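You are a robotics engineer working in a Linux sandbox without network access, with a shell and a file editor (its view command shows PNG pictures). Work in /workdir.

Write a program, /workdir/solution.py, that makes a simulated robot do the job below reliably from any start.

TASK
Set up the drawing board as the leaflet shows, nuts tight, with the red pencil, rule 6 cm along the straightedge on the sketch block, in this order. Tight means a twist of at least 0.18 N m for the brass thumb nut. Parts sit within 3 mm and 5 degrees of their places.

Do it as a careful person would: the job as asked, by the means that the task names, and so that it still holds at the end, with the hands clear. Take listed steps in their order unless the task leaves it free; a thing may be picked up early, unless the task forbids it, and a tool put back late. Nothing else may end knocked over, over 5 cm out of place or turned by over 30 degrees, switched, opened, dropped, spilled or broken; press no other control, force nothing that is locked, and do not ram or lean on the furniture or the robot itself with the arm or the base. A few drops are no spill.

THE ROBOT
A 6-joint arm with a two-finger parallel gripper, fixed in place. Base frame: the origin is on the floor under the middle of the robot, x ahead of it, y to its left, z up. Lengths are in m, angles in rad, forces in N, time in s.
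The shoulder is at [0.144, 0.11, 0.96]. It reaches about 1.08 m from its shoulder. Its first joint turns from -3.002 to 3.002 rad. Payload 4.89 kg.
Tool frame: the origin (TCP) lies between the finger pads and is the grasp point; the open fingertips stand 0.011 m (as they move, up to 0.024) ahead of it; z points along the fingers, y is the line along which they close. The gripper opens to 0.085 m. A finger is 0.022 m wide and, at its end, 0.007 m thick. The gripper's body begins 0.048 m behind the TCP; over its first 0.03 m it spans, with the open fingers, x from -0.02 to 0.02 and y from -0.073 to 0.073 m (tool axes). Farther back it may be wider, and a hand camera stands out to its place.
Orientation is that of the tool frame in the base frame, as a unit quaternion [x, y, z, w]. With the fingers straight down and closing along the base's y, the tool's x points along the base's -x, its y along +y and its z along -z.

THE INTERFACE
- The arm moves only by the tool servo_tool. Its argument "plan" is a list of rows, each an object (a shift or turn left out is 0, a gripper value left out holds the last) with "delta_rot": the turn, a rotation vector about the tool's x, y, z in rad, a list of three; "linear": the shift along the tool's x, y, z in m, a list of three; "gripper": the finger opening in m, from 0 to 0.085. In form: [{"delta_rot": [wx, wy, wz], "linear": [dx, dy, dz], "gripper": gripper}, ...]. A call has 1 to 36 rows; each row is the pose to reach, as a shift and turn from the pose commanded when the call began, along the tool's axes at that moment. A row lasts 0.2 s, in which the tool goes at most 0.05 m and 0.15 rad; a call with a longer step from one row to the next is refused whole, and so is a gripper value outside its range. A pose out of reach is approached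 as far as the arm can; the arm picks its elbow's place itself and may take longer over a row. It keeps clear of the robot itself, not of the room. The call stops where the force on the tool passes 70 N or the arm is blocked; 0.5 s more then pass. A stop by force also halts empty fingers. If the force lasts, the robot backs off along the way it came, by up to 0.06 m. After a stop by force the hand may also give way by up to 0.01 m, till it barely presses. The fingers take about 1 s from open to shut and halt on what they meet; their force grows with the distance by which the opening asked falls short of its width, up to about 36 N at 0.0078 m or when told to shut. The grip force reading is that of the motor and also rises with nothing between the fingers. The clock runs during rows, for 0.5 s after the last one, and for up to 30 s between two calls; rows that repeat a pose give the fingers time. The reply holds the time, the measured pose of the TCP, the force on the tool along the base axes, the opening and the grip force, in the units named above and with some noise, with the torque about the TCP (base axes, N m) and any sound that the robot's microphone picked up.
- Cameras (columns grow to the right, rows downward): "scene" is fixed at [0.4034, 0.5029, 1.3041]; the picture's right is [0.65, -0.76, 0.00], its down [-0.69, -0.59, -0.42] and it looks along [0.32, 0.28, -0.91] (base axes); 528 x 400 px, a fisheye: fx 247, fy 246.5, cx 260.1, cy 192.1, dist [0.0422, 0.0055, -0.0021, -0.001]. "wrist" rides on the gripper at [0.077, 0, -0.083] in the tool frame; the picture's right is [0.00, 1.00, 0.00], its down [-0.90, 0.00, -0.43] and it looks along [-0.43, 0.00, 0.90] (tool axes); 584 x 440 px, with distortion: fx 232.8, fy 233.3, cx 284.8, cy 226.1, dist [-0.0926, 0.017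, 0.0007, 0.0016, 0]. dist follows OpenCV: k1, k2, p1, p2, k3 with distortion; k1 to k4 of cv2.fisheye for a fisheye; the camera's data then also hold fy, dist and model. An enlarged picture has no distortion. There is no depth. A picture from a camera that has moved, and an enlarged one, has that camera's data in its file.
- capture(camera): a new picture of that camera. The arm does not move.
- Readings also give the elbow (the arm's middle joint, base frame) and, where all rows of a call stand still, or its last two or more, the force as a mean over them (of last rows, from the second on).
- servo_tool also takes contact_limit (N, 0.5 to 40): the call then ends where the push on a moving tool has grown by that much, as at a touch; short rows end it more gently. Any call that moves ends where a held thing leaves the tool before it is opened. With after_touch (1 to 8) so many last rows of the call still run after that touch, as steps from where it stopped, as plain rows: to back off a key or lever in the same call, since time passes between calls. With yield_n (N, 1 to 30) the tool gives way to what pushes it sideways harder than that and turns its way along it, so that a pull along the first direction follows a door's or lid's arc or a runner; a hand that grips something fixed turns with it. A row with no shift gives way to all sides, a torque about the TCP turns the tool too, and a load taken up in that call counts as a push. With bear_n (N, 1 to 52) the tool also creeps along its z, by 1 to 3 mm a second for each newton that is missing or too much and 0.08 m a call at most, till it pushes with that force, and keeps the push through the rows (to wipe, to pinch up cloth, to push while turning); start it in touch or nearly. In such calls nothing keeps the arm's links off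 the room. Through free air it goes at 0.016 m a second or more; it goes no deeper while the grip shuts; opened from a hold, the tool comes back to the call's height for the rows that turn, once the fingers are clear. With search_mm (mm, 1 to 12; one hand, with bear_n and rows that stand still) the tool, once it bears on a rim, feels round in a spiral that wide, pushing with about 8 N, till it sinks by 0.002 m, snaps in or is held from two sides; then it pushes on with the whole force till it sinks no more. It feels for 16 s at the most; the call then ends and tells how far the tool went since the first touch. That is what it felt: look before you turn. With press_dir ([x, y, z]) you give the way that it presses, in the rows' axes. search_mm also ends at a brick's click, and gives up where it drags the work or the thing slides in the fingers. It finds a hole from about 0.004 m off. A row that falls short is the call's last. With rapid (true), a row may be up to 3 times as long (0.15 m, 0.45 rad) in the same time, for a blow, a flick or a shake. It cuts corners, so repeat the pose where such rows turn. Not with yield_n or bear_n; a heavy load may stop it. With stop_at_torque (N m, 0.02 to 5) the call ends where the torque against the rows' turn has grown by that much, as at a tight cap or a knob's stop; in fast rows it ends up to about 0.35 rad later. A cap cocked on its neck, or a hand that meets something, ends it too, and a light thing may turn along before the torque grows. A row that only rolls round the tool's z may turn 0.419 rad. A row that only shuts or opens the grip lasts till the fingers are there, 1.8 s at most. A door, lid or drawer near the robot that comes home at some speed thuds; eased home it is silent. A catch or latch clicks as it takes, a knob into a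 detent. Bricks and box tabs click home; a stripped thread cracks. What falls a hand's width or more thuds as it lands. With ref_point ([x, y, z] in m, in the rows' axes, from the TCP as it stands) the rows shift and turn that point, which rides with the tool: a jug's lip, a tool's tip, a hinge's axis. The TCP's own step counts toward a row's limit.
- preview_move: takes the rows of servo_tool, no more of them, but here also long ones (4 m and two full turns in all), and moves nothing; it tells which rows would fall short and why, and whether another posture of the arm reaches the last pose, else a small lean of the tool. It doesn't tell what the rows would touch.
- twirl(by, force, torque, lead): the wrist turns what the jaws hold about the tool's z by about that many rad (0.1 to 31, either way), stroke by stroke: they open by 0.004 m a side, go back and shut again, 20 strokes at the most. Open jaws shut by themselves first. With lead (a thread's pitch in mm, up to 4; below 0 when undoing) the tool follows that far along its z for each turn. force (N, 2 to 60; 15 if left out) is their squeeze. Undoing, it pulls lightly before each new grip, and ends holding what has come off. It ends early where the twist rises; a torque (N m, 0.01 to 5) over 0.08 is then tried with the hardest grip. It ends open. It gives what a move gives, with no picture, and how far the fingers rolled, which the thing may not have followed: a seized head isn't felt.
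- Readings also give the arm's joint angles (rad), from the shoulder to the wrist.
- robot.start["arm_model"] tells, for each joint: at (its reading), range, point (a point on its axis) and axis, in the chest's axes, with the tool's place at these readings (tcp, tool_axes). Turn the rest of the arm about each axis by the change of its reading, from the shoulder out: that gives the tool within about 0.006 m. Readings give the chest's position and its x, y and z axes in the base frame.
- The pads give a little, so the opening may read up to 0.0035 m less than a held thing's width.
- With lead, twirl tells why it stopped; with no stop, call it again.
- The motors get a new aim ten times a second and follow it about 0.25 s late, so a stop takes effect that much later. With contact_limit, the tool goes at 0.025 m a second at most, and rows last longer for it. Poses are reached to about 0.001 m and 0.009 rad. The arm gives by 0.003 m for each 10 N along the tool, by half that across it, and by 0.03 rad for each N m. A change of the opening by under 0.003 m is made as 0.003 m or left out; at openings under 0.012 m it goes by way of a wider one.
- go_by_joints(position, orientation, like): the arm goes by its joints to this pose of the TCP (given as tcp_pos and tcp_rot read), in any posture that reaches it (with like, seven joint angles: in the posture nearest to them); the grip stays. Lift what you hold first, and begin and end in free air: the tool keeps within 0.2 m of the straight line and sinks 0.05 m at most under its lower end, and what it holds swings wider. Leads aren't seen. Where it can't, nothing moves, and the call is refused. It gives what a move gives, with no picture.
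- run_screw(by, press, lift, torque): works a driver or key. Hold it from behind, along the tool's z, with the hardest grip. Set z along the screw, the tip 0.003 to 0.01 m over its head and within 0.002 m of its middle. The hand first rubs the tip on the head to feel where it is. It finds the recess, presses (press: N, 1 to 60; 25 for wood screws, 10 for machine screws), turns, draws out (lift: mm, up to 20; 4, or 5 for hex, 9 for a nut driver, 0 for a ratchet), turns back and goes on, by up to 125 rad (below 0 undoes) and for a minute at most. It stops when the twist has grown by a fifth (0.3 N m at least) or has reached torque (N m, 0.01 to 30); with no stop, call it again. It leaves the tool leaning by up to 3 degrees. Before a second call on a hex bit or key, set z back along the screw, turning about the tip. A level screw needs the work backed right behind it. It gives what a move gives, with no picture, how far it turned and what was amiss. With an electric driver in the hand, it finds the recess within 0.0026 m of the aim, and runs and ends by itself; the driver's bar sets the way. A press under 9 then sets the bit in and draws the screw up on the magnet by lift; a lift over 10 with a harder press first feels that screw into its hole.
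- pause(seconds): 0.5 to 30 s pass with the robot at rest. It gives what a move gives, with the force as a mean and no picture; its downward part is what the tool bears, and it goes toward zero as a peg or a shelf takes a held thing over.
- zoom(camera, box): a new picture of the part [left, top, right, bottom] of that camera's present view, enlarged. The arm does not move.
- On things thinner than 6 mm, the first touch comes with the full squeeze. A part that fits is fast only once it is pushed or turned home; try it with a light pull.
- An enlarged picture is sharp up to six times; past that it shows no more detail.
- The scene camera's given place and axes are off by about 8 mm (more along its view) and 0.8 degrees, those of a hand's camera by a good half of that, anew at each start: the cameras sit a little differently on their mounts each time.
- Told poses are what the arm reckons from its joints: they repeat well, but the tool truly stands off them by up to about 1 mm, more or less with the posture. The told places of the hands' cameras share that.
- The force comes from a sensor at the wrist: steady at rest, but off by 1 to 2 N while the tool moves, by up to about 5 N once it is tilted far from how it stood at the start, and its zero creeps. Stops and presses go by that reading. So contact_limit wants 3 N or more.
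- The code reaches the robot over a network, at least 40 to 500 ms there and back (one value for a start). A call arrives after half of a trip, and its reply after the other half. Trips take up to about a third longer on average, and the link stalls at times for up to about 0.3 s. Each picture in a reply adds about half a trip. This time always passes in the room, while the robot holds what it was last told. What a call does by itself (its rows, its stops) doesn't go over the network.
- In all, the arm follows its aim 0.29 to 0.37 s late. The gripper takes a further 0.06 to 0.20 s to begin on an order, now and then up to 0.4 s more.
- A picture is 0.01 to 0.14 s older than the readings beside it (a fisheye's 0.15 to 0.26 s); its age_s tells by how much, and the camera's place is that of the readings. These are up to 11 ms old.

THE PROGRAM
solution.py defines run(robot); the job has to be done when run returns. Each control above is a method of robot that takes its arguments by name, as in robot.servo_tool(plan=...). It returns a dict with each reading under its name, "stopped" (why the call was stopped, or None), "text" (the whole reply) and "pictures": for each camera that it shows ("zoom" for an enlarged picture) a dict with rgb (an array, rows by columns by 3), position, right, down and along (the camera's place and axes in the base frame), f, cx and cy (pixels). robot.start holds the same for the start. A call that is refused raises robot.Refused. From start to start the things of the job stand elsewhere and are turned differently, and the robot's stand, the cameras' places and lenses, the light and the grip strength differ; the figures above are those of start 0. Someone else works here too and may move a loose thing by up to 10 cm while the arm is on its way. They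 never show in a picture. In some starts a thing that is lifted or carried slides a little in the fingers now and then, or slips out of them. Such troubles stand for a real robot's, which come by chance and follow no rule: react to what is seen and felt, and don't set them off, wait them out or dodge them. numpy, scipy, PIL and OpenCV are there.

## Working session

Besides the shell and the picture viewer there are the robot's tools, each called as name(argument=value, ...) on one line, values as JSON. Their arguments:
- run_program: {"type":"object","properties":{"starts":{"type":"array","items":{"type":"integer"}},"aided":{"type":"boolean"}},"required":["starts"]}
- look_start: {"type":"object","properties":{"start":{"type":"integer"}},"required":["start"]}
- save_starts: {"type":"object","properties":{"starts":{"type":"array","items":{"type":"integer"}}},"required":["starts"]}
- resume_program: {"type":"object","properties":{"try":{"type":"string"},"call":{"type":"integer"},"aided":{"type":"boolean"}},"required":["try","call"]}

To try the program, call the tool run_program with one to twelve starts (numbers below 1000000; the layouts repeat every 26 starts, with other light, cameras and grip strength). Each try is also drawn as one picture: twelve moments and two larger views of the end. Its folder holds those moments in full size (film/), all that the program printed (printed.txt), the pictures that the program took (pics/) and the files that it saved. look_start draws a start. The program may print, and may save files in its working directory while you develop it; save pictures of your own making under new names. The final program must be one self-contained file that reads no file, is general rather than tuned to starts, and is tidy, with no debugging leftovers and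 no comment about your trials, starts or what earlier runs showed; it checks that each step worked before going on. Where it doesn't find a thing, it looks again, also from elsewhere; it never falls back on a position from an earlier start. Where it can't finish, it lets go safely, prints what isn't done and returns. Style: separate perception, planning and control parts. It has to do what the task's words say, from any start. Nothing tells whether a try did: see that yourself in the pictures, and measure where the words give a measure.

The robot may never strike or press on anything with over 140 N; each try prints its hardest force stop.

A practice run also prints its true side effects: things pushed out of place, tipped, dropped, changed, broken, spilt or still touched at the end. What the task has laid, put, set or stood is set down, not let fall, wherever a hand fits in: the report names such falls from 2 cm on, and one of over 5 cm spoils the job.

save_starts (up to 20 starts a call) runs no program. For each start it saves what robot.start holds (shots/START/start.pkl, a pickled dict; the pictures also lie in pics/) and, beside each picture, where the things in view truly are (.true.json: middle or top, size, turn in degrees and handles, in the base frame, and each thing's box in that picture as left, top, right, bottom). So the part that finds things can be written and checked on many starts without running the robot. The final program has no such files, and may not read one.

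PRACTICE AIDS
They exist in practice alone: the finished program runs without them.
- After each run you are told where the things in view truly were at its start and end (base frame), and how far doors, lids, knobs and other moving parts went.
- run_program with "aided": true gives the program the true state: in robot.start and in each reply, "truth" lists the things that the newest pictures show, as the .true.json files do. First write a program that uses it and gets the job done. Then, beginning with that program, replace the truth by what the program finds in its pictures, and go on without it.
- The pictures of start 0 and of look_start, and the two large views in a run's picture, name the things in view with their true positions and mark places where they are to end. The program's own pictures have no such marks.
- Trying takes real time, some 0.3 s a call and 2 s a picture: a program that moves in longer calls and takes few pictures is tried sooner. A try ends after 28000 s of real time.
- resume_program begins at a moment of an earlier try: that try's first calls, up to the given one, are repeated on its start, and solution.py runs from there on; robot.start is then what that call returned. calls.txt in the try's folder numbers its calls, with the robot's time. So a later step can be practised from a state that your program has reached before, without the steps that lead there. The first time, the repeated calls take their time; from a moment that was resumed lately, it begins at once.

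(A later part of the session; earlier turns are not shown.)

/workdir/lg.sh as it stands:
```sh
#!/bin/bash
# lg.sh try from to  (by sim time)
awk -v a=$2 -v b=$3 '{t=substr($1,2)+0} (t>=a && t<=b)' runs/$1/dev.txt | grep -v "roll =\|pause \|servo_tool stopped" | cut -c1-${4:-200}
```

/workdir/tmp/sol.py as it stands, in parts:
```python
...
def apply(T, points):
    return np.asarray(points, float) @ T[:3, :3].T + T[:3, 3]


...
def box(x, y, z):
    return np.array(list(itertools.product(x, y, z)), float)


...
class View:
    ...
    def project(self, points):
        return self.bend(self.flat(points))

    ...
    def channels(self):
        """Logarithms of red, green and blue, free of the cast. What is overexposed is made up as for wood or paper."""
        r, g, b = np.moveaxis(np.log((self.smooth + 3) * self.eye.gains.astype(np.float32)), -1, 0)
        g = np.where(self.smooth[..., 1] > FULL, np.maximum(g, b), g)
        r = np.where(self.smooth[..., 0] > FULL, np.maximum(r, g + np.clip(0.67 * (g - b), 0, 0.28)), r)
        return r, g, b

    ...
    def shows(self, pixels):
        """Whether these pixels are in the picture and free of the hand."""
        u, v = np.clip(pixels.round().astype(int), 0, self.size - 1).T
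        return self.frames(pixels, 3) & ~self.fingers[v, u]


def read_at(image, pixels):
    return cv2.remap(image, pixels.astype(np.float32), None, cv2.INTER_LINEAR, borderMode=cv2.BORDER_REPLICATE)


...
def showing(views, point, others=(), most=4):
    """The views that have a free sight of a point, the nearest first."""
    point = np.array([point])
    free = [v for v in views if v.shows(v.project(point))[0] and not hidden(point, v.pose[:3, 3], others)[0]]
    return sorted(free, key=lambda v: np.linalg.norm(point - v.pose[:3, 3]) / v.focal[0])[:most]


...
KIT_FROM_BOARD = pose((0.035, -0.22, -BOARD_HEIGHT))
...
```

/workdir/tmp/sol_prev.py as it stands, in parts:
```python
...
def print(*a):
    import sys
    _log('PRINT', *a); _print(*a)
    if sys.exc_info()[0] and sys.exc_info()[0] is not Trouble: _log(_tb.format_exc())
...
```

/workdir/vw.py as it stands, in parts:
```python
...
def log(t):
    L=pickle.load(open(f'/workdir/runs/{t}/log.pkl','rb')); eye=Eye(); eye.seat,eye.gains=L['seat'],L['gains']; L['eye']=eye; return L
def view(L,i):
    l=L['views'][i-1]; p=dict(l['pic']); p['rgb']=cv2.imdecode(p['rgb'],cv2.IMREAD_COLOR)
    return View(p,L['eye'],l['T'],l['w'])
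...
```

run_program(starts=[66,68,70,80,81,82,83,84,85,86,89,90])

```text
start 66: the program ran to its end; ended at 967 s after 554 calls; force stops 0; side effects: none; picture: runs/031_start66/film.png
truly, at the start (base frame, m): sketch block middle [0.719, 0.641, 0.747], turned -7.0 degrees; steel straightedge middle [0.872, 0.34, 0.757], turned -90.0 degrees; brass peg middle [0.689, 0.115, 0.761], turned 159.0 degrees; brass peg middle [0.78, 0.089, 0.761], turned 113.0 degrees; brass thumb nut middle [0.9, 0.065, 0.746], turned -37.0 degrees; red pencil middle [0.828, 0.12, 0.815], turned -90.0 degrees; beech drawing board middle [0.715, 0.34, 0.762], turned -90.0 degrees
truly, at the end (base frame, m): sketch block middle [0.728, 0.341, 0.767], turned -90.0 degrees; steel straightedge middle [0.696, 0.341, 0.774], turned -90.0 degrees; brass peg middle [0.696, 0.444, 0.772], turned -172.0 degrees; brass peg middle [0.696, 0.238, 0.772], turned 144.0 degrees; brass thumb nut middle [0.8, 0.396, 0.782], turned -153.0 degrees; brass thumb nut middle [0.801, 0.286, 0.782], turned -49.0 degrees; red pencil middle [0.832, 0.12, 0.815], turned -90.0 degrees; beech drawing board middle [0.715, 0.34, 0.762], turned -90.0 degrees; ruling kit board middle [0.75, 0.37, 0.762], turned -90.0 degrees; drawing board leaflet middle [1.028, 0.37, 0.863], turned -90.0 degrees
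The line measures 6.2 cm.
The board is set up and the line is ruled.

start 68: the program ran to its end; ended at 1141 s after 548 calls; force stops 0; side effects: none; picture: runs/031_start68/film.png
truly, at the start (base frame, m): sketch block middle [0.539, 0.533, 0.747], turned 178.0 degrees; steel straightedge middle [0.772, 0.29, 0.757], turned -90.0 degrees; brass peg middle [0.48, -0.017, 0.752], turned 113.0 degrees; brass peg middle [0.512, 0.134, 0.761], turned 32.0 degrees; brass thumb nut middle [0.692, 0.121, 0.746], turned 132.0 degrees; brass thumb nut middle [0.492, 0.037, 0.746], turned 104.0 degrees; red pencil middle [0.728, 0.07, 0.815], turned -90.0 degrees
truly, at the end (base frame, m): sketch block middle [0.627, 0.289, 0.767], turned -91.0 degrees; steel straightedge middle [0.595, 0.29, 0.774], turned -91.0 degrees; brass peg middle [0.594, 0.187, 0.772], turned 111.0 degrees; brass peg middle [0.596, 0.393, 0.772], turned 61.0 degrees; brass thumb nut middle [0.7, 0.343, 0.782], turned -150.0 degrees; brass thumb nut middle [0.699, 0.233, 0.782], turned 93.0 degrees; red pencil middle [0.732, 0.071, 0.815], turned -90.0 degrees; beech drawing board middle [0.614, 0.289, 0.762], turned -91.0 degrees; ruling kit board middle [0.65, 0.32, 0.762], turned -90.0 degrees; drawing board leaflet middle [0.928, 0.327, 0.863], turned -91.0 degrees
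The line measures 6.2 cm.
The board is set up and the line is ruled.

start 70: the program ran to its end; ended at 1282 s after 623 calls; force stops 0; side effects: none; picture: runs/031_start70/film.png
truly, at the start (base frame, m): sketch block middle [0.64, 0.58, 0.747], turned 97.0 degrees; steel straightedge middle [0.772, 0.29, 0.757], turned -90.0 degrees; brass peg middle [0.484, 0.031, 0.752], turned 177.0 degrees; brass peg middle [0.482, 0.256, 0.752], turned 108.0 degrees; brass thumb nut middle [0.611, -0.006, 0.746], turned -78.0 degrees; brass thumb nut middle [0.773, -0.005, 0.746], turned 120.0 degrees; red pencil middle [0.728, 0.07, 0.815], turned -90.0 degrees
truly, at the end (base frame, m): sketch block middle [0.628, 0.289, 0.767], turned -90.0 degrees; steel straightedge middle [0.597, 0.29, 0.774], turned -90.0 degrees; brass peg middle [0.597, 0.187, 0.772], turned 176.0 degrees; brass peg middle [0.598, 0.393, 0.772], turned 135.0 degrees; brass thumb nut middle [0.701, 0.344, 0.782], turned -135.0 degrees; brass thumb nut middle [0.701, 0.234, 0.782], turned -175.0 degrees; red pencil middle [0.732, 0.069, 0.815], turned -90.0 degrees; beech drawing board middle [0.616, 0.289, 0.762], turned -90.0 degrees; ruling kit board middle [0.65, 0.32, 0.762], turned -90.0 degrees; drawing board leaflet middle [0.928, 0.295, 0.863], turned -90.0 degrees
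Mishap: the sketch block left the fingers.
Mishap: the thumb nut left the fingers.
The line measures 6.1 cm.
The board is set up and the line is ruled.

start 80: the program ran to its end; ended at 992 s after 550 calls; force stops 0; side effects: ruling peg1 on the floor; picture: runs/031_start80/film.png
truly, at the start (base frame, m): sketch block middle [0.585, 0.623, 0.747], turned 12.0 degrees; steel straightedge middle [0.722, 0.34, 0.757], turned -90.0 degrees; brass peg middle [0.626, 0.146, 0.761], turned 66.0 degrees; brass peg middle [0.464, 0.127, 0.761], turned 39.0 degrees; brass thumb nut middle [0.725, 0.088, 0.746], turned 68.0 degrees; brass thumb nut middle [0.539, 0.172, 0.746], turned 119.0 degrees; red pencil middle [0.678, 0.12, 0.815], turned -90.0 degrees
truly, at the end (base frame, m): sketch block middle [0.577, 0.34, 0.767], turned -90.0 degrees; steel straightedge middle [0.545, 0.341, 0.774], turned -90.0 degrees; brass peg middle [0.545, 0.444, 0.771], turned 78.0 degrees; brass peg middle [0.46, -0.473, 0.007], turned 159.0 degrees; brass thumb nut middle [0.65, 0.285, 0.782], turned -55.0 degrees; brass thumb nut middle [0.649, 0.395, 0.782], turned 121.0 degrees; red pencil middle [0.678, 0.119, 0.815], turned -90.0 degrees
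Mishap: the peg left the fingers.
Mishap: no peg is to be seen.
Mishap: no peg is to be seen.
Mishap: no peg is to be seen.
Stopped: no peg is to be seen. Not done: the second peg through its lug; the ruled line; the pencil back in its holder; the hand clear.

start 81: the program ran to its end; ended at 1440 s after 728 calls; force stops 0; side effects: none; picture: runs/031_start81/film.png
truly, at the start (base frame, m): sketch block middle [0.668, 0.62, 0.747], turned -59.0 degrees; steel straightedge middle [0.872, 0.34, 0.757], turned -90.0 degrees; brass peg middle [0.758, 0.169, 0.761], turned 47.0 degrees; brass peg middle [0.655, 0.156, 0.761], turned -121.0 degrees; brass thumb nut middle [0.761, 0.032, 0.742], turned 177.0 degrees; brass thumb nut middle [0.824, 0.03, 0.739], turned 86.0 degrees; red pencil middle [0.828, 0.12, 0.815], turned -90.0 degrees; beech drawing board middle [0.715, 0.34, 0.762], turned -90.0 degrees
truly, at the end (base frame, m): sketch block middle [0.727, 0.339, 0.767], turned -90.0 degrees; steel straightedge middle [0.697, 0.341, 0.774], turned -90.0 degrees; brass peg middle [0.696, 0.444, 0.772], turned 75.0 degrees; brass peg middle [0.697, 0.238, 0.772], turned -104.0 degrees; brass thumb nut middle [0.8, 0.395, 0.782], turned -106.0 degrees; brass thumb nut middle [0.8, 0.285, 0.782], turned 164.0 degrees; red pencil middle [0.828, 0.118, 0.815], turned -90.0 degrees; beech drawing board middle [0.715, 0.34, 0.762], turned -90.0 degrees; ruling kit board middle [0.75, 0.37, 0.762], turned -90.0 degrees; drawing board leaflet middle [1.032, 0.352, 0.863], turned -90.0 degrees
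Mishap: the sketch block does not go home.
While clearing up: the sketch block does not go home.
The line measures 6.1 cm.
The board is set up and the line is ruled.

start 82: the program ran to its end; ended at 346 s after 219 calls; force stops 0; side effects: none; picture: runs/031_start82/film.png
truly, at the start (base frame, m): sketch block middle [0.705, 0.594, 0.747], turned -99.0 degrees; steel straightedge middle [0.872, 0.29, 0.757], turned -90.0 degrees; brass peg middle [0.871, 0.105, 0.761], turned 21.0 degrees; brass peg middle [0.788, 0.015, 0.761], turned -147.0 degrees; brass thumb nut middle [0.621, -0.005, 0.746], turned -164.0 degrees; brass thumb nut middle [0.885, 0.019, 0.746], turned 179.0 degrees; red pencil middle [0.828, 0.07, 0.815], turned -90.0 degrees
truly, at the end (base frame, m): sketch block middle [0.705, 0.594, 0.747], turned -99.0 degrees; steel straightedge middle [0.872, 0.29, 0.757], turned -90.0 degrees; brass peg middle [0.871, 0.105, 0.761], turned 21.0 degrees; brass peg middle [0.788, 0.015, 0.761], turned -147.0 degrees; brass thumb nut middle [0.621, -0.005, 0.746], turned -164.0 degrees; brass thumb nut middle [0.885, 0.019, 0.746], turned 179.0 degrees; red pencil middle [0.828, 0.07, 0.815], turned -90.0 degrees; drawing board leaflet middle [1.027, 0.313, 0.863], turned -90.0 degrees; ruling kit board middle [0.75, 0.32, 0.762], turned -90.0 degrees; beech drawing board middle [0.715, 0.29, 0.762], turned -90.0 degrees
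Mishap: the kit board is not to be seen.
Mishap: the kit board is not to be seen.
Mishap: the kit board is not to be seen.
Stopped: the kit board is not to be seen. Not done: looking over the kit; the sketch block on the studs; the first thumb nut tight; the second thumb nut tight; the straightedge over the ringed holes; the first peg through its lug; the second peg through its lug; the ruled line; the pencil back in its holder; the hand clear.

start 83: the program ran to its end; ended at 1168 s after 565 calls; force stops 0; side effects: none; picture: runs/031_start83/film.png
truly, at the start (base frame, m): sketch block middle [0.704, 0.471, 0.747], turned 87.0 degrees; steel straightedge middle [0.872, 0.24, 0.757], turned -90.0 degrees; brass peg middle [0.876, 0.073, 0.761], turned 41.0 degrees; brass peg middle [0.711, 0.087, 0.761], turned 95.0 degrees; brass thumb nut middle [0.666, -0.032, 0.746], turned 97.0 degrees; brass thumb nut middle [0.825, -0.038, 0.746], turned -139.0 degrees; red pencil middle [0.828, 0.02, 0.815], turned -90.0 degrees; beech drawing board middle [0.715, 0.24, 0.762], turned -90.0 degrees; ruling kit board middle [0.75, 0.27, 0.762], turned -90.0 degrees
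truly, at the end (base frame, m): sketch block middle [0.726, 0.24, 0.767], turned -90.0 degrees; steel straightedge middle [0.696, 0.241, 0.774], turned -90.0 degrees; brass peg middle [0.696, 0.138, 0.771], turned 42.0 degrees; brass peg middle [0.695, 0.344, 0.772], turned 155.0 degrees; brass thumb nut middle [0.8, 0.186, 0.782], turned 79.0 degrees; brass thumb nut middle [0.8, 0.296, 0.782], turned 144.0 degrees; red pencil middle [0.831, 0.02, 0.815], turned -105.0 degrees; beech drawing board middle [0.715, 0.241, 0.762], turned -90.0 degrees; ruling kit board middle [0.75, 0.27, 0.762], turned -90.0 degrees; drawing board leaflet middle [1.028, 0.27, 0.863], turned -90.0 degrees
The line measures 6.2 cm.
The board is set up and the line is ruled.

start 84: the program ran to its end; ended at 1038 s after 564 calls; force stops 0; side effects: none; picture: runs/031_start84/film.png
truly, at the start (base frame, m): sketch block middle [0.809, 0.461, 0.747], turned -101.0 degrees; steel straightedge middle [0.872, 0.19, 0.757], turned -90.0 degrees; brass peg middle [0.63, -0.001, 0.761], turned -142.0 degrees; brass peg middle [0.638, -0.108, 0.761], turned 36.0 degrees; brass thumb nut middle [0.786, -0.071, 0.746], turned -23.0 degrees; brass thumb nut middle [0.847, 0.038, 0.746], turned -100.0 degrees; red pencil middle [0.828, -0.03, 0.815], turned -90.0 degrees; beech drawing board middle [0.715, 0.19, 0.762], turned -90.0 degrees; ruling kit board middle [0.75, 0.22, 0.762], turned -90.0 degrees
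truly, at the end (base frame, m): sketch block middle [0.727, 0.19, 0.767], turned -90.0 degrees; steel straightedge middle [0.696, 0.19, 0.774], turned -90.0 degrees; brass peg middle [0.696, 0.293, 0.772], turned -122.0 degrees; brass peg middle [0.696, 0.088, 0.772], turned 110.0 degrees; brass thumb nut middle [0.8, 0.135, 0.782], turned -48.0 degrees; brass thumb nut middle [0.8, 0.245, 0.782], turned -33.0 degrees; red pencil middle [0.832, -0.031, 0.815], turned -105.0 degrees; beech drawing board middle [0.715, 0.19, 0.762], turned -90.0 degrees; ruling kit board middle [0.75, 0.22, 0.762], turned -90.0 degrees; drawing board leaflet middle [1.033, 0.195, 0.863], turned -90.0 degrees
The line measures 6.2 cm.
The board is set up and the line is ruled.

start 85: the program ran to its end; ended at 1095 s after 554 calls; force stops 0; side effects: none; picture: runs/031_start85/film.png
truly, at the start (base frame, m): sketch block middle [0.639, 0.593, 0.747], turned -101.0 degrees; steel straightedge middle [0.772, 0.29, 0.757], turned -90.0 degrees; brass peg middle [0.492, 0.05, 0.761], turned 5.0 degrees; brass peg middle [0.741, 0.036, 0.761], turned 72.0 degrees; brass thumb nut middle [0.742, -0.021, 0.739], turned 142.0 degrees; brass thumb nut middle [0.65, -0.019, 0.741], turned -106.0 degrees; red pencil middle [0.728, 0.07, 0.815], turned -90.0 degrees; beech drawing board middle [0.615, 0.29, 0.762], turned -90.0 degrees; ruling kit board middle [0.65, 0.32, 0.762], turned -90.0 degrees
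truly, at the end (base frame, m): sketch block middle [0.627, 0.29, 0.767], turned -90.0 degrees; steel straightedge middle [0.597, 0.29, 0.774], turned -90.0 degrees; brass peg middle [0.597, 0.393, 0.772], turned 36.0 degrees; brass peg middle [0.597, 0.187, 0.772], turned 14.0 degrees; brass thumb nut middle [0.7, 0.235, 0.782], turned -139.0 degrees; brass thumb nut middle [0.7, 0.345, 0.782], turned -21.0 degrees; red pencil middle [0.728, 0.068, 0.815], turned -90.0 degrees; beech drawing board middle [0.615, 0.29, 0.762], turned -90.0 degrees; ruling kit board middle [0.65, 0.32, 0.762], turned -90.0 degrees; drawing board leaflet middle [0.923, 0.327, 0.863], turned -90.0 degrees
The line measures 6.1 cm.
The board is set up and the line is ruled.

start 86: the program ran to its end; ended at 1172 s after 625 calls; force stops 0; side effects: none; picture: runs/031_start86/film.png
truly, at the start (base frame, m): sketch block middle [0.61, 0.487, 0.747], turned -109.0 degrees; steel straightedge middle [0.722, 0.24, 0.757], turned -90.0 degrees; brass peg middle [0.553, 0.07, 0.761], turned -38.0 degrees; brass peg middle [0.646, 0.04, 0.761], turned -82.0 degrees; brass thumb nut middle [0.49, 0.073, 0.746], turned -112.0 degrees; brass thumb nut middle [0.6, -0.057, 0.746], turned 85.0 degrees; red pencil middle [0.678, 0.02, 0.815], turned -90.0 degrees
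truly, at the end (base frame, m): sketch block middle [0.577, 0.24, 0.767], turned -90.0 degrees; steel straightedge middle [0.546, 0.241, 0.774], turned -90.0 degrees; brass peg middle [0.546, 0.344, 0.772], turned 10.0 degrees; brass peg middle [0.546, 0.138, 0.772], turned -15.0 degrees; brass thumb nut middle [0.65, 0.295, 0.782], turned -121.0 degrees; brass thumb nut middle [0.65, 0.185, 0.782], turned 119.0 degrees; red pencil middle [0.681, 0.019, 0.815], turned -150.0 degrees; beech drawing board middle [0.565, 0.24, 0.762], turned -90.0 degrees; ruling kit board middle [0.6, 0.27, 0.762], turned -90.0 degrees; drawing board leaflet middle [0.882, 0.283, 0.863], turned -90.0 degrees
The line measures 3.1 cm.
The line measures 6.1 cm.
The board is set up and the line is ruled.

start 89: the program ran to its end; ended at 1036 s after 559 calls; force stops 0; side effects: none; picture: runs/031_start89/film.png
truly, at the start (base frame, m): sketch block middle [0.63, 0.495, 0.747], turned -90.0 degrees; steel straightedge middle [0.772, 0.24, 0.757], turned -90.0 degrees; brass peg middle [0.8, -0.044, 0.761], turned -61.0 degrees; brass peg middle [0.79, -0.004, 0.761], turned -69.0 degrees; brass thumb nut middle [0.583, -0.009, 0.746], turned 13.0 degrees; brass thumb nut middle [0.496, 0.025, 0.746], turned 171.0 degrees; red pencil middle [0.728, 0.02, 0.815], turned -90.0 degrees
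truly, at the end (base frame, m): sketch block middle [0.627, 0.24, 0.767], turned -90.0 degrees; steel straightedge middle [0.596, 0.24, 0.774], turned -90.0 degrees; brass peg middle [0.595, 0.137, 0.772], turned -62.0 degrees; brass peg middle [0.596, 0.343, 0.772], turned -84.0 degrees; brass thumb nut middle [0.7, 0.294, 0.782], turned 7.0 degrees; brass thumb nut middle [0.7, 0.184, 0.782], turned 147.0 degrees; red pencil middle [0.731, 0.019, 0.815], turned -105.0 degrees; beech drawing board middle [0.615, 0.24, 0.762], turned -90.0 degrees; ruling kit board middle [0.65, 0.27, 0.762], turned -90.0 degrees; drawing board leaflet middle [0.928, 0.27, 0.863], turned -90.0 degrees
The line measures 6.3 cm.
The board is set up and the line is ruled.

start 90: the program ran to its end; ended at 1153 s after 638 calls; force stops 0; side effects: none; picture: runs/031_start90/film.png
truly, at the start (base frame, m): sketch block middle [0.568, 0.681, 0.747], turned -177.0 degrees; steel straightedge middle [0.772, 0.39, 0.757], turned -90.0 degrees; brass peg middle [0.541, 0.091, 0.761], turned -3.0 degrees; brass peg middle [0.599, 0.203, 0.761], turned 138.0 degrees; brass thumb nut middle [0.481, 0.188, 0.741], turned 112.0 degrees; brass thumb nut middle [0.69, 0.206, 0.746], turned 119.0 degrees; red pencil middle [0.728, 0.17, 0.815], turned -90.0 degrees; beech drawing board middle [0.615, 0.39, 0.762], turned -90.0 degrees; ruling kit board middle [0.65, 0.42, 0.762], turned -90.0 degrees
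truly, at the end (base frame, m): sketch block middle [0.627, 0.391, 0.767], turned -90.0 degrees; steel straightedge middle [0.596, 0.391, 0.774], turned -90.0 degrees; brass peg middle [0.597, 0.288, 0.772], turned 14.0 degrees; brass peg middle [0.596, 0.494, 0.772], turned 81.0 degrees; brass thumb nut middle [0.7, 0.336, 0.782], turned 95.0 degrees; brass thumb nut middle [0.7, 0.446, 0.782], turned 122.0 degrees; red pencil middle [0.732, 0.168, 0.815], turned -90.0 degrees; beech drawing board middle [0.615, 0.39, 0.762], turned -90.0 degrees; ruling kit board middle [0.65, 0.42, 0.762], turned -90.0 degrees; drawing board leaflet middle [0.93, 0.486, 0.863], turned -90.0 degrees
Mishap: the thumb nut left the fingers.
Mishap: the peg left the fingers.
The line measures 6.2 cm.
The board is set up and the line is ruled.
```

```bash
cd /workdir; ./lg.sh 031_start82 0 400 420 | grep -v "^ \|Traceback\|^\S*Blocked\|^$" | head -20; cat t35.py; python3 vw.py 031_start82 raw 9 10 11 12 13 14
```

```text
[34 c18 p8] find_board = [0.6948 0.2898 0.7593] yaw 0.26 seat [ 1.6507 -2.9171 -8.1835]
[138 c82 p46] survey = sketch block [ 82.8 292.2 -19.8] lean 1.5 yaw -9.4; straightedge [177.   -0.7 -13.2] lean 1.0 yaw -179.9; red pencil [ 135.6 -213.9  -15.6] lean 4.1 yaw 4.6; thumb nut [ 189.2 -271.9  -21. ] lean 3.3 yaw -0.6; peg [ 174.9 -185.6  -20. ] lean 0.9 yaw 8.6; peg [  92.7 -273.9  -20.3] lean 2.8 yaw -2.2; thumb nut [ -75.  -295.3  -20.5] lean 1.3 yaw -2.7
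[138 c82 p46] PRINT Mishap: the kit board is not to be seen.
[138 c82 p46] recover > 
[141 c84 p46] touch = False [0.9599 0.2475 0.994 ]
[227 c140 p78] survey = sketch block [ 82.8 292.2 -19.8] lean 1.5 yaw -9.4; straightedge [177.   -0.7 -13.2] lean 1.0 yaw -179.9; red pencil [ 136.6 -218.4  -15.7] lean 3.0 yaw 4.4; thumb nut [ 189.2 -271.9  -21. ] lean 3.3 yaw -0.6; peg [ 174.9 -185.6  -20. ] lean 0.9 yaw 8.6; peg [  92.7 -273.9  -20.3] lean 2.8 yaw -2.2; thumb nut [ -75.  -295.3  -20.5] lean 1.3 yaw -2.7
[227 c140 p78] PRINT Mishap: the kit board is not to be seen.
[227 c140 p78] recover > 
[231 c142 p78] touch = False [0.9589 0.2461 0.9947]
[340 c216 p122] survey = sketch block [ 82.8 292.2 -19.8] lean 1.5 yaw -9.4; straightedge [177.   -0.7 -13.2] lean 1.0 yaw -179.9; red pencil [ 136.6 -218.4  -15.7] lean 3.0 yaw 4.4; thumb nut [ 189.2 -271.9  -21. ] lean 3.3 yaw -0.6; peg [ 174.9 -185.7  -20.7] lean 1.1 yaw 2.8; peg [  92.7 -273.9  -20.3] lean 2.8 yaw -2.2; thumb nut [ -75.  -295.3  -20.5] lean 1.3 yaw -2.7
[340 c216 p122] PRINT Mishap: the kit board is not to be seen.
[340 c216 p122] recover > 
[344 c218 p122] touch = False [0.9593 0.2462 0.9935]
[346 c219 p122] PRINT Stopped: the kit board is not to be seen. Not done: looking over the kit; the sketch block on the studs; the first thumb nut tight; the second thumb nut tight; the straightedge over the ringed holes; the first peg through its lug; the second peg through its lug; the ruled line; the pencil back in its holder; the hand clear.
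<run_path>.Impasse: the kit board is not to be seen
[346 c219 p122] END real 452
from vw import *
t=sys.argv[1]; L=log(t); B=L['views'][9]['things'][0][1]
vs=[view(L,i) for i in range(2,9)]
balance(L['eye'],vs,B); print(L['eye'].gains)
sc=Scene(B); vs=[view(L,i) for i in range(9,17)]
d=sc.update(vs,{KIT, BLOCK, STRAIGHTEDGE, PENCIL, NUT, PEG})
for th in sc.things: print(th.shape.name,(inverse(B)@th.at)[:3,3]*1000,round(np.degrees(lean(th.at))),round(support(showing(vs,th.middle),th,sc.without(th)),2))
print([(apply(inverse(B),s),k[0].name) for s,k in d])
ims=[]
for i in map(int,sys.argv[2:]):
    v=view(L,i); ims.append(v.rgb)
    m=np.zeros_like(v.rgb)
    for c,col in (('warm',(70,50,30)),('beech',(200,120,0)),('brass',(255,255,0)),('red',(255,0,0)),('blue',(0,0,255))): m[v.shade(c)>0]=col
    ims.append(m)
if ims: grid(ims[::2]+ims[1::2],len(ims)//2)
```

View /workdir/tmp/v.png

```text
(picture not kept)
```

```bash
cd /workdir && ./lg.sh 031_start80 790 900 220 | grep -v "^ " | head -24; grep -n "left the tool" runs/031_start80/dev.txt | cut -c1-250; echo; ./lg.sh 031_start81 60 520 150 | grep -v "^ " | head -90
```

```text
[800 c433 p177] track_board = True [0.5448 0.34   0.7596] yaw -0.06 s0.58
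[800 c433 p177] examine = straightedge [0.3 0.3 5. ] lean 0.0 yaw 179.8 s0.71
[800 c433 p177] fit_part > 
[850 c461 p191] survey = red pencil [ 135.6 -220.2  -17.4] lean 1.7 yaw 2.7
[850 c461 p191] PRINT Mishap: no peg is to be seen.
[850 c461 p191] Traceback (most recent call last):
[850 c461 p191] recover > 
[855 c463 p191] touch = False [ 0.6504 -0.1099  1.0056]
[856 c464 p191] push_in_peg > 
[868 c476 p200] track_board = True [0.5448 0.34   0.7596] yaw -0.14 s0.6
[868 c476 p200] examine = straightedge [-0.1  0.4  5. ] lean 0.0 yaw 179.9 s0.69
[868 c476 p200] fit_part > 
146:[783 c417 p168]    servo_tool stopped in row 16: the held thing left the tool [0.5248, 0.2102, 0.8388] F [0.4, -0.6, 0.3] M [0.09, 0.07, 0.0] w 0.0 {}

[68 c34 p16] survey = kit board [  35.5 -219.8  -19.8] lean 0.0 yaw -0.0; sketch block [ 35.5 317.3 -20.4] lean 0.7 yaw 30.5; straightedge [177.7  -0.
[68 c34 p16] fit_part > 
[86 c42 p20] survey = sketch block [ 35.5 317.3 -20.4] lean 0.7 yaw 30.5
[99 c51 p26] examine = sketch block [ 35.4 317.3 -20. ] lean 0.0 yaw 30.5 s0.93
[99 c51 p26] take > slope 45>45 open 0.038 yaw -60>-90 grasp [ -0.     -20.3832  32.3832]
[117 c57 p27] touch = False [0.742  0.64   0.7715]
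[120 c59 p27] take = sketch block [ 35.9 317.4 -20. ] lean 0.1 yaw 30.7 s0.92 w 0.0241 load [-8.3409  0.     37.1824]
[131 c62 p28] regard s0.93 shift [-0.3185  0.4777  0.6836] turn [ 0.   0.2 -0. ]
[131 c63 p29] track_board = False [0.6951 0.3402 0.7594] yaw -0.09 s0.0
[150 c67 p30] track_board = True [0.6954 0.3404 0.7595] yaw -0.03 s0.58
[169 c71 p31] regard s0.58 shift [-0.9106  0.236   8.1257] turn [-0.1 -0.7 -0. ]
[175 c74 p31] touch = True sketch block [105.    0.   22.3] lean 0.2 yaw -0.3
[175 c75 p32] regard s0.69 shift [0.8501 0.2735 2.8542] turn [-0.   1.2  0. ]
[184 c80 p32] touch = True sketch block [106.3   0.2  22. ] lean 0.3 yaw 0.3
[184 c81 p33] regard s0.68 shift [-0.2701 -0.0064  0.2594] turn [-0.  -0.9  0. ]
[189 c84 p33] touch = True sketch block [104.6   1.5  21.7] lean 0.2 yaw -0.2
[189 c85 p34] regard s0.68 shift [-0.2498  0.0682  0.0111] turn [-0.  -0.4  0. ]
[194 c88 p34] touch = True sketch block [104.    0.2  21.8] lean 0.3 yaw 0.1
[194 c89 p35] regard s0.72 shift [-0.4765 -0.0192 -0.1403] turn [-0.1 -0.4  0. ]
[203 c94 p35] touch = True sketch block [104.5  -0.8  21.6] lean 0.3 yaw 0.0
[203 c95 p36] regard s0.73 shift [-0.225   0.0537  0.1809] turn [-0.1 -0.4  0. ]
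[208 c98 p36] touch = True sketch block [106.5  -0.5  21.7] lean 0.3 yaw 0.1
[208 c99 p37] regard s0.72 shift [-0.2708  0.0313 -0.1994] turn [-0.1 -0.7  0. ]
[214 c102 p37] touch = True sketch block [105.8   2.5  21.1] lean 0.1 yaw 0.1
[214 c103 p38] regard s0.74 shift [-0.3533 -0.0629 -0.036 ] turn [-0.1 -0.3  0. ]
[219 c106 p38] touch = True sketch block [104.5   2.4  20. ] lean 0.4 yaw -0.0
[219 c107 p39] regard s0.76 shift [-0.3612  0.1188 -0.4414] turn [-0.1 -0.1  0. ]
[227 c112 p39] touch = True sketch block [102.4   0.8  21.6] lean 0.4 yaw -0.1
[227 c113 p40] regard s0.75 shift [-0.4654  0.0459  0.1125] turn [-0.1 -0.5  0. ]
[235 c118 p40] touch = True sketch block [103.   -1.2  21.1] lean 0.2 yaw -0.2
[235 c119 p41] regard s0.75 shift [-0.1286 -0.1666 -0.5882] turn [-0.1  0.1  0. ]
[240 c122 p41] touch = True sketch block [104.   -2.1  21.5] lean 0.1 yaw 0.3
[240 c123 p42] regard s0.73 shift [-0.1278  0.1027 -0.0477] turn [-0.1 -0.1  0. ]
[246 c126 p42] touch = True sketch block [105.7  -2.3  21.7] lean 0.1 yaw -0.2
[246 c127 p43] regard s0.74 shift [-0.2454  0.0872 -0.0421] turn [-0.1 -0.2  0. ]
[251 c130 p43] touch = True sketch block [107.   -0.7  21.5] lean 0.1 yaw -0.2
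[251 c131 p44] regard s0.75 shift [-0.1601 -0.4004 -0.2246] turn [-0.  0. -0.]
[257 c134 p44] touch = True sketch block [107.    1.   21.6] lean 0.1 yaw 0.3
[257 c135 p45] regard s0.76 shift [-0.2279  0.2352 -0.4471] turn [-0.  -0.1 -0. ]
[259 c136 p45] PRINT Mishap: the sketch block does not go home.
[259 c136 p45] recover > 
[261 c137 p45] touch = False sketch block [107.1   0.5  54.6] lean 0.3 yaw 0.3
[261 c137 p45] park > sketch block [168.7 240.2 -19.9] lean 0.0 yaw 0.3
[271 c140 p46] regard s0.74 shift [-0.2388  0.1209 -0.0408] turn [-0.   0.1 -0. ]
[278 c143 p46] touch = False sketch block [169.  239.4 -24.9] lean 0.6 yaw 0.1
[282 c146 p46] touch = False sketch block [170.1 240.6 -25.9] lean 0.3 yaw 0.1
[286 c149 p46] touch = False sketch block [168.6 241.4 -26. ] lean 0.3 yaw 0.3
[294 c154 p46] touch = False sketch block [168.1 240.3 -25.9] lean 0.2 yaw 0.1
[298 c157 p46] touch = False sketch block [168.7 239.5 -25. ] lean 0.2 yaw 0.2
[303 c160 p46] touch = False sketch block [169.7 239.4 -25.2] lean 0.2 yaw 0.2
[307 c163 p46] touch = False sketch block [169.9 242.2 -25.4] lean 0.2 yaw 0.2
[312 c166 p46] touch = False sketch block [168.3 242.8 -25.9] lean 0.2 yaw 0.2
[316 c169 p46] touch = False sketch block [166.6 241.3 -25.8] lean 0.2 yaw 0.2
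[321 c172 p46] touch = False sketch block [166.7 239.5 -25.8] lean 0.2 yaw 0.2
[325 c175 p46] touch = False sketch block [167.9 238.2 -25.3] lean 0.2 yaw 0.2
[329 c178 p46] touch = False sketch block [169.6 238.  -25.6] lean 0.2 yaw 0.1
[334 c181 p46] touch = False sketch block [170.7 239.2 -25.5] lean 0.2 yaw 0.2
[341 c186 p46] touch = False sketch block [171.  240.8 -25.8] lean 0.2 yaw 0.2
[342 c187 p46] PRINT While clearing up: the sketch block does not go home.
[345 c188 p46] touch = False sketch block [170.8 241.2   8.3] lean 0.2 yaw 0.1
[345 c188 p46] park > sketch block [ 68.7 240.2 -19.9] lean 0.0 yaw 0.1
[349 c190 p47] regard s0.92 shift [ 2.3167 -0.177  -4.137 ] turn [0.1 0.3 0.1]
[355 c193 p47] touch = True sketch block [ 68.7 240.1 -21.4] lean 0.3 yaw 0.2
[359 c195 p47] touch = False [0.7635 0.5333 0.7948]
[364 c198 p47] touch = False [0.7648 0.4813 0.8418]
[366 c199 p47] fit_part > 
[385 c208 p51] survey = sketch block [ 68.7 240.1 -21.4] lean 0.3 yaw 0.2
[397 c217 p57] examine = sketch block [ 68.  240.5 -20. ] lean 0.0 yaw 0.1 s0.90
[397 c217 p57] take > slope 7>8 open 0.038 yaw 90>90 grasp [-0.     -2.5226 31.1609]
[413 c224 p58] touch = False [0.764  0.5786 0.7703]
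[416 c226 p58] take = sketch block [ 68.  240.9 -20.1] lean 0.0 yaw 0.2 s0.78 w 0.0241 load [ 1.3485 -0.     31.0886]
[426 c229 p59] regard s0.71 shift [-0.1087  0.1745  0.4479] turn [ 0.  -0.1  0. ]
[426 c230 p60] track_board = True [0.695  0.3402 0.7595] yaw -0.11 s0.93
[439 c234 p60] touch = True sketch block [104.6  -0.4  -0.5] lean 0.1 yaw 0.0
[443 c236 p60] touch = False [0.7997 0.3331 0.8201]
[444 c237 p60] fit_part = False
[444 c237 p60] fit_part > 
[460 c247 p66] track_board = True [0.6949 0.3406 0.7594] yaw -0.13 s0.76
[460 c247 p66] examine = sketch block [104.9  -1.   -0. ] lean 0.0 yaw 0.0 s0.90
[460 c247 p66] fit_part = True
[460 c247 p66] screw_on > 
[460 c247 p66] fit_part > 
[475 c255 p70] survey = red pencil [ 136.2 -220.3  -16.4] lean 1.7 yaw 3.3; peg [  64.  -171.3  -20.4] lean 0.8 yaw 3.3; thumb nut [  66.5 -302.1  -23
[488 c264 p76] examine = thumb nut [  66.7 -302.7  -22.3] lean 45.5 yaw 9.6 s0.91
[488 c264 p76] take > slope 46>0 open 0.040 yaw -90>15 grasp [ 0.      0.     27.7018]
[507 c270 p77] touch = False [0.7614 0.0176 0.7573]
[510 c272 p77] take = thumb nut [  67.  -303.   -22.3] lean 45.5 yaw -89.8 s0.96 w 0.0255 load [-0.3297 -0.     28.4501]
```

```bash
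cd /workdir && python3 t35.py 031_start82 9 10 12 | cut -c1-300
```

```text
[0.9099 1.     1.072 ]
drawing board [0. 0. 0.] 0 0.55
sketch block [ 82.7911 292.2194 -19.8407] 2 0.83
straightedge [176.9495  -0.7225 -13.1663] 1 0.68
red pencil [ 135.6721 -215.0926  -15.4135] 4 0.56
peg [  91.1513 -273.9273  -20.8423] 2 0.61
thumb nut [ 188.9457 -271.5961  -21.2454] 1 0.63
thumb nut [ -75.0592 -295.1611  -20.5368] 2 0.88
[(array([ 0.1762, -0.1855,  0.0154]), 'thumb nut'), (array([ 0.1797, -0.188 ,  0.0045]), 'thumb nut'), (array([ 0.2504, -0.1027, -0.0054]), 'kit board'), (array([ 0.0048,  0.4454, -0.0049]), 'kit board')]
```

View /workdir/tmp/v.png

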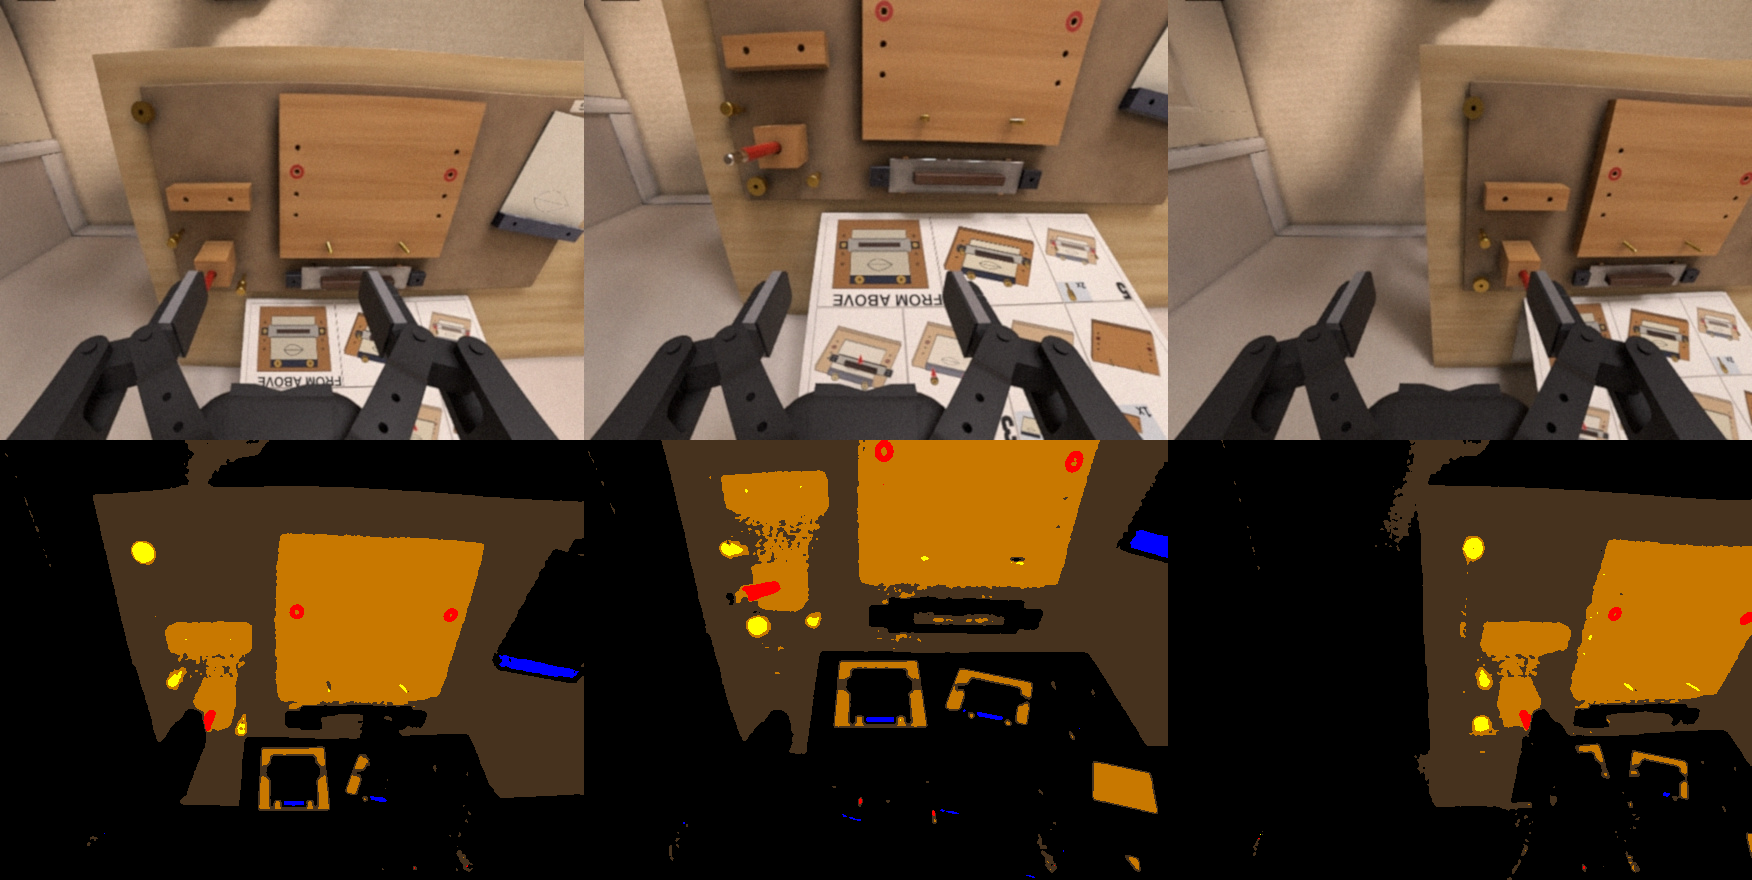

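```bash
cd /workdir && cat > t46.py <<'E'
from vw import *
import glob
for d in sorted(glob.glob('runs/02[238]*')+glob.glob('runs/031*')):
    L=log(d[5:]); B=L['views'][9]['things'][0][1]; K=B@KIT_FROM_BOARD
    vs=[view(L,i) for i in range(9,17)]; vs=showing(vs,apply(K,(0.03,0,0.02)),most=3)
    def st(P):
        o=[]
        for v in vs:
            r,g,b=v.channels(); px=v.project(apply(K,P)); ok=v.shows(px)
            o.append(np.c_[read_at((r-b).astype(np.float32),px[ok][None])[0],read_at((r-g).astype(np.float32),px[ok][None])[0],read_at(g.astype(np.float32),px[ok][None])[0]])
        return np.vstack(o)
    lin=np.linspace
    top=st(box(lin(-0.01,0.01,4),[-0.048,-0.042,-0.015,-0.005,0.005,0.015,0.042,0.048],[0.028]))
    gap=st(box(lin(0.035,0.06,5),lin(-0.02,0.02,6),[0])); mat=st(box(lin(-0.08,-0.04,5),lin(-0.04,0.05,6),[0]))
    q=lambda a,k:np.percentile(a[:,k],[25,75]).round(2)
    print(d[5:],'r-b top',q(top,0),'gap',q(gap,0),'mat',q(mat,0),'| r-g',q(top,1),q(gap,1),q(mat,1),'| g',(np.median(gap[:,2])-np.median(top[:,2])).round(2),(np.median(mat[:,2])-np.median(top[:,2])).round(2))
E
python3 t46.py | sed 's/_start//; s/\[//g; s/\]/,/g'
```

```text
02213 r-b top 0.7  0.81, gap 0.49 0.54, mat 0.4  0.43, | r-g 0.31 0.33, 0.22 0.24, 0.19 0.2 , | g -0.46 -0.13
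02214 r-b top 0.71 0.78, gap 0.48 0.52, mat 0.38 0.4 , | r-g 0.3  0.32, 0.2  0.21, 0.17 0.18, | g -0.43 -0.14
02215 r-b top 0.7 0.8, gap 0.42 0.45, mat 0.39 0.42, | r-g 0.3  0.33, 0.19 0.2 , 0.17 0.19, | g -0.3 -0.12
02216 r-b top 0.71 0.78, gap 0.46 0.5 , mat 0.4  0.44, | r-g 0.3  0.32, 0.21 0.22, 0.19 0.2 , | g -0.42 -0.18
02217 r-b top 0.71 0.78, gap 0.47 0.5 , mat 0.39 0.41, | r-g 0.29 0.32, 0.2  0.22, 0.17 0.18, | g -0.4 -0.13
02218 r-b top 0.71 0.82, gap 0.46 0.49, mat 0.41 0.44, | r-g 0.31 0.34, 0.21 0.22, 0.18 0.19, | g -0.35 -0.1
02226 r-b top 0.66 0.73, gap 0.44 0.46, mat 0.4  0.42, | r-g 0.27 0.28, 0.2  0.21, 0.18 0.19, | g -0.36 -0.12
02353 r-b top 0.75 0.85, gap 0.46 0.48, mat 0.44 0.47, | r-g 0.32 0.35, 0.21 0.22, 0.2  0.21, | g -0.29 -0.12
02354 r-b top 0.72 0.77, gap 0.52 0.55, mat 0.39 0.43, | r-g 0.3  0.32, 0.22 0.24, 0.17 0.19, | g -0.53 -0.16
02355 r-b top 0.7  0.77, gap 0.42 0.46, mat 0.39 0.41, | r-g 0.3  0.32, 0.19 0.21, 0.17 0.19, | g -0.4 -0.2
02356 r-b top 0.69 0.75, gap 0.46 0.48, mat 0.36 0.37, | r-g 0.28 0.3 , 0.19 0.2 , 0.14 0.15, | g -0.42 -0.1
02357 r-b top 0.71 0.81, gap 0.41 0.44, mat 0.41 0.43, | r-g 0.3  0.34, 0.19 0.2 , 0.18 0.19, | g -0.27 -0.1Traceback (most recent call last):
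  File "/workdir/t46.py", line 14, in <module>
    gap=st(box(lin(0.035,0.06,5),lin(-0.02,0.02,6),[0])); mat=st(box(lin(-0.08,-0.04,5),lin(-0.04,0.05,6),[0]))
                                                              ~~^^^^^^^^^^^^^^^^^^^^^^^^^^^^^^^^^^^^^^^^^^^^^^^
  File "/workdir/t46.py", line 10, in st
    o.append(np.c_[read_at((r-b).astype(np.float32),px[ok][None])[0],read_at((r-g).astype(np.float32),px[ok][None])[0],read_at(g.astype(np.float32),px[ok][None])[0]])
                   ~~~~~~~^^^^^^^^^^^^^^^^^^^^^^^^^^^^^^^^^^^^^^^
  File "/workdir/tmp/sol.py", line 442, in read_at
    return cv2.remap(image, pixels.astype(np.float32), None, cv2.INTER_LINEAR, borderMode=cv2.BORDER_REPLICATE)
           ~~~~~~~~~^^^^^^^^^^^^^^^^^^^^^^^^^^^^^^^^^^^^^^^^^^^^^^^^^^^^^^^^^^^^^^^^^^^^^^^^^^^^^^^^^^^^^^^^^^^
cv2.error: OpenCV(4.12.0) /io/opencv/modules/imgproc/src/imgwarp.cpp:1703: error: (-215:Assertion failed) !_map1.empty() in function 'remap'
```

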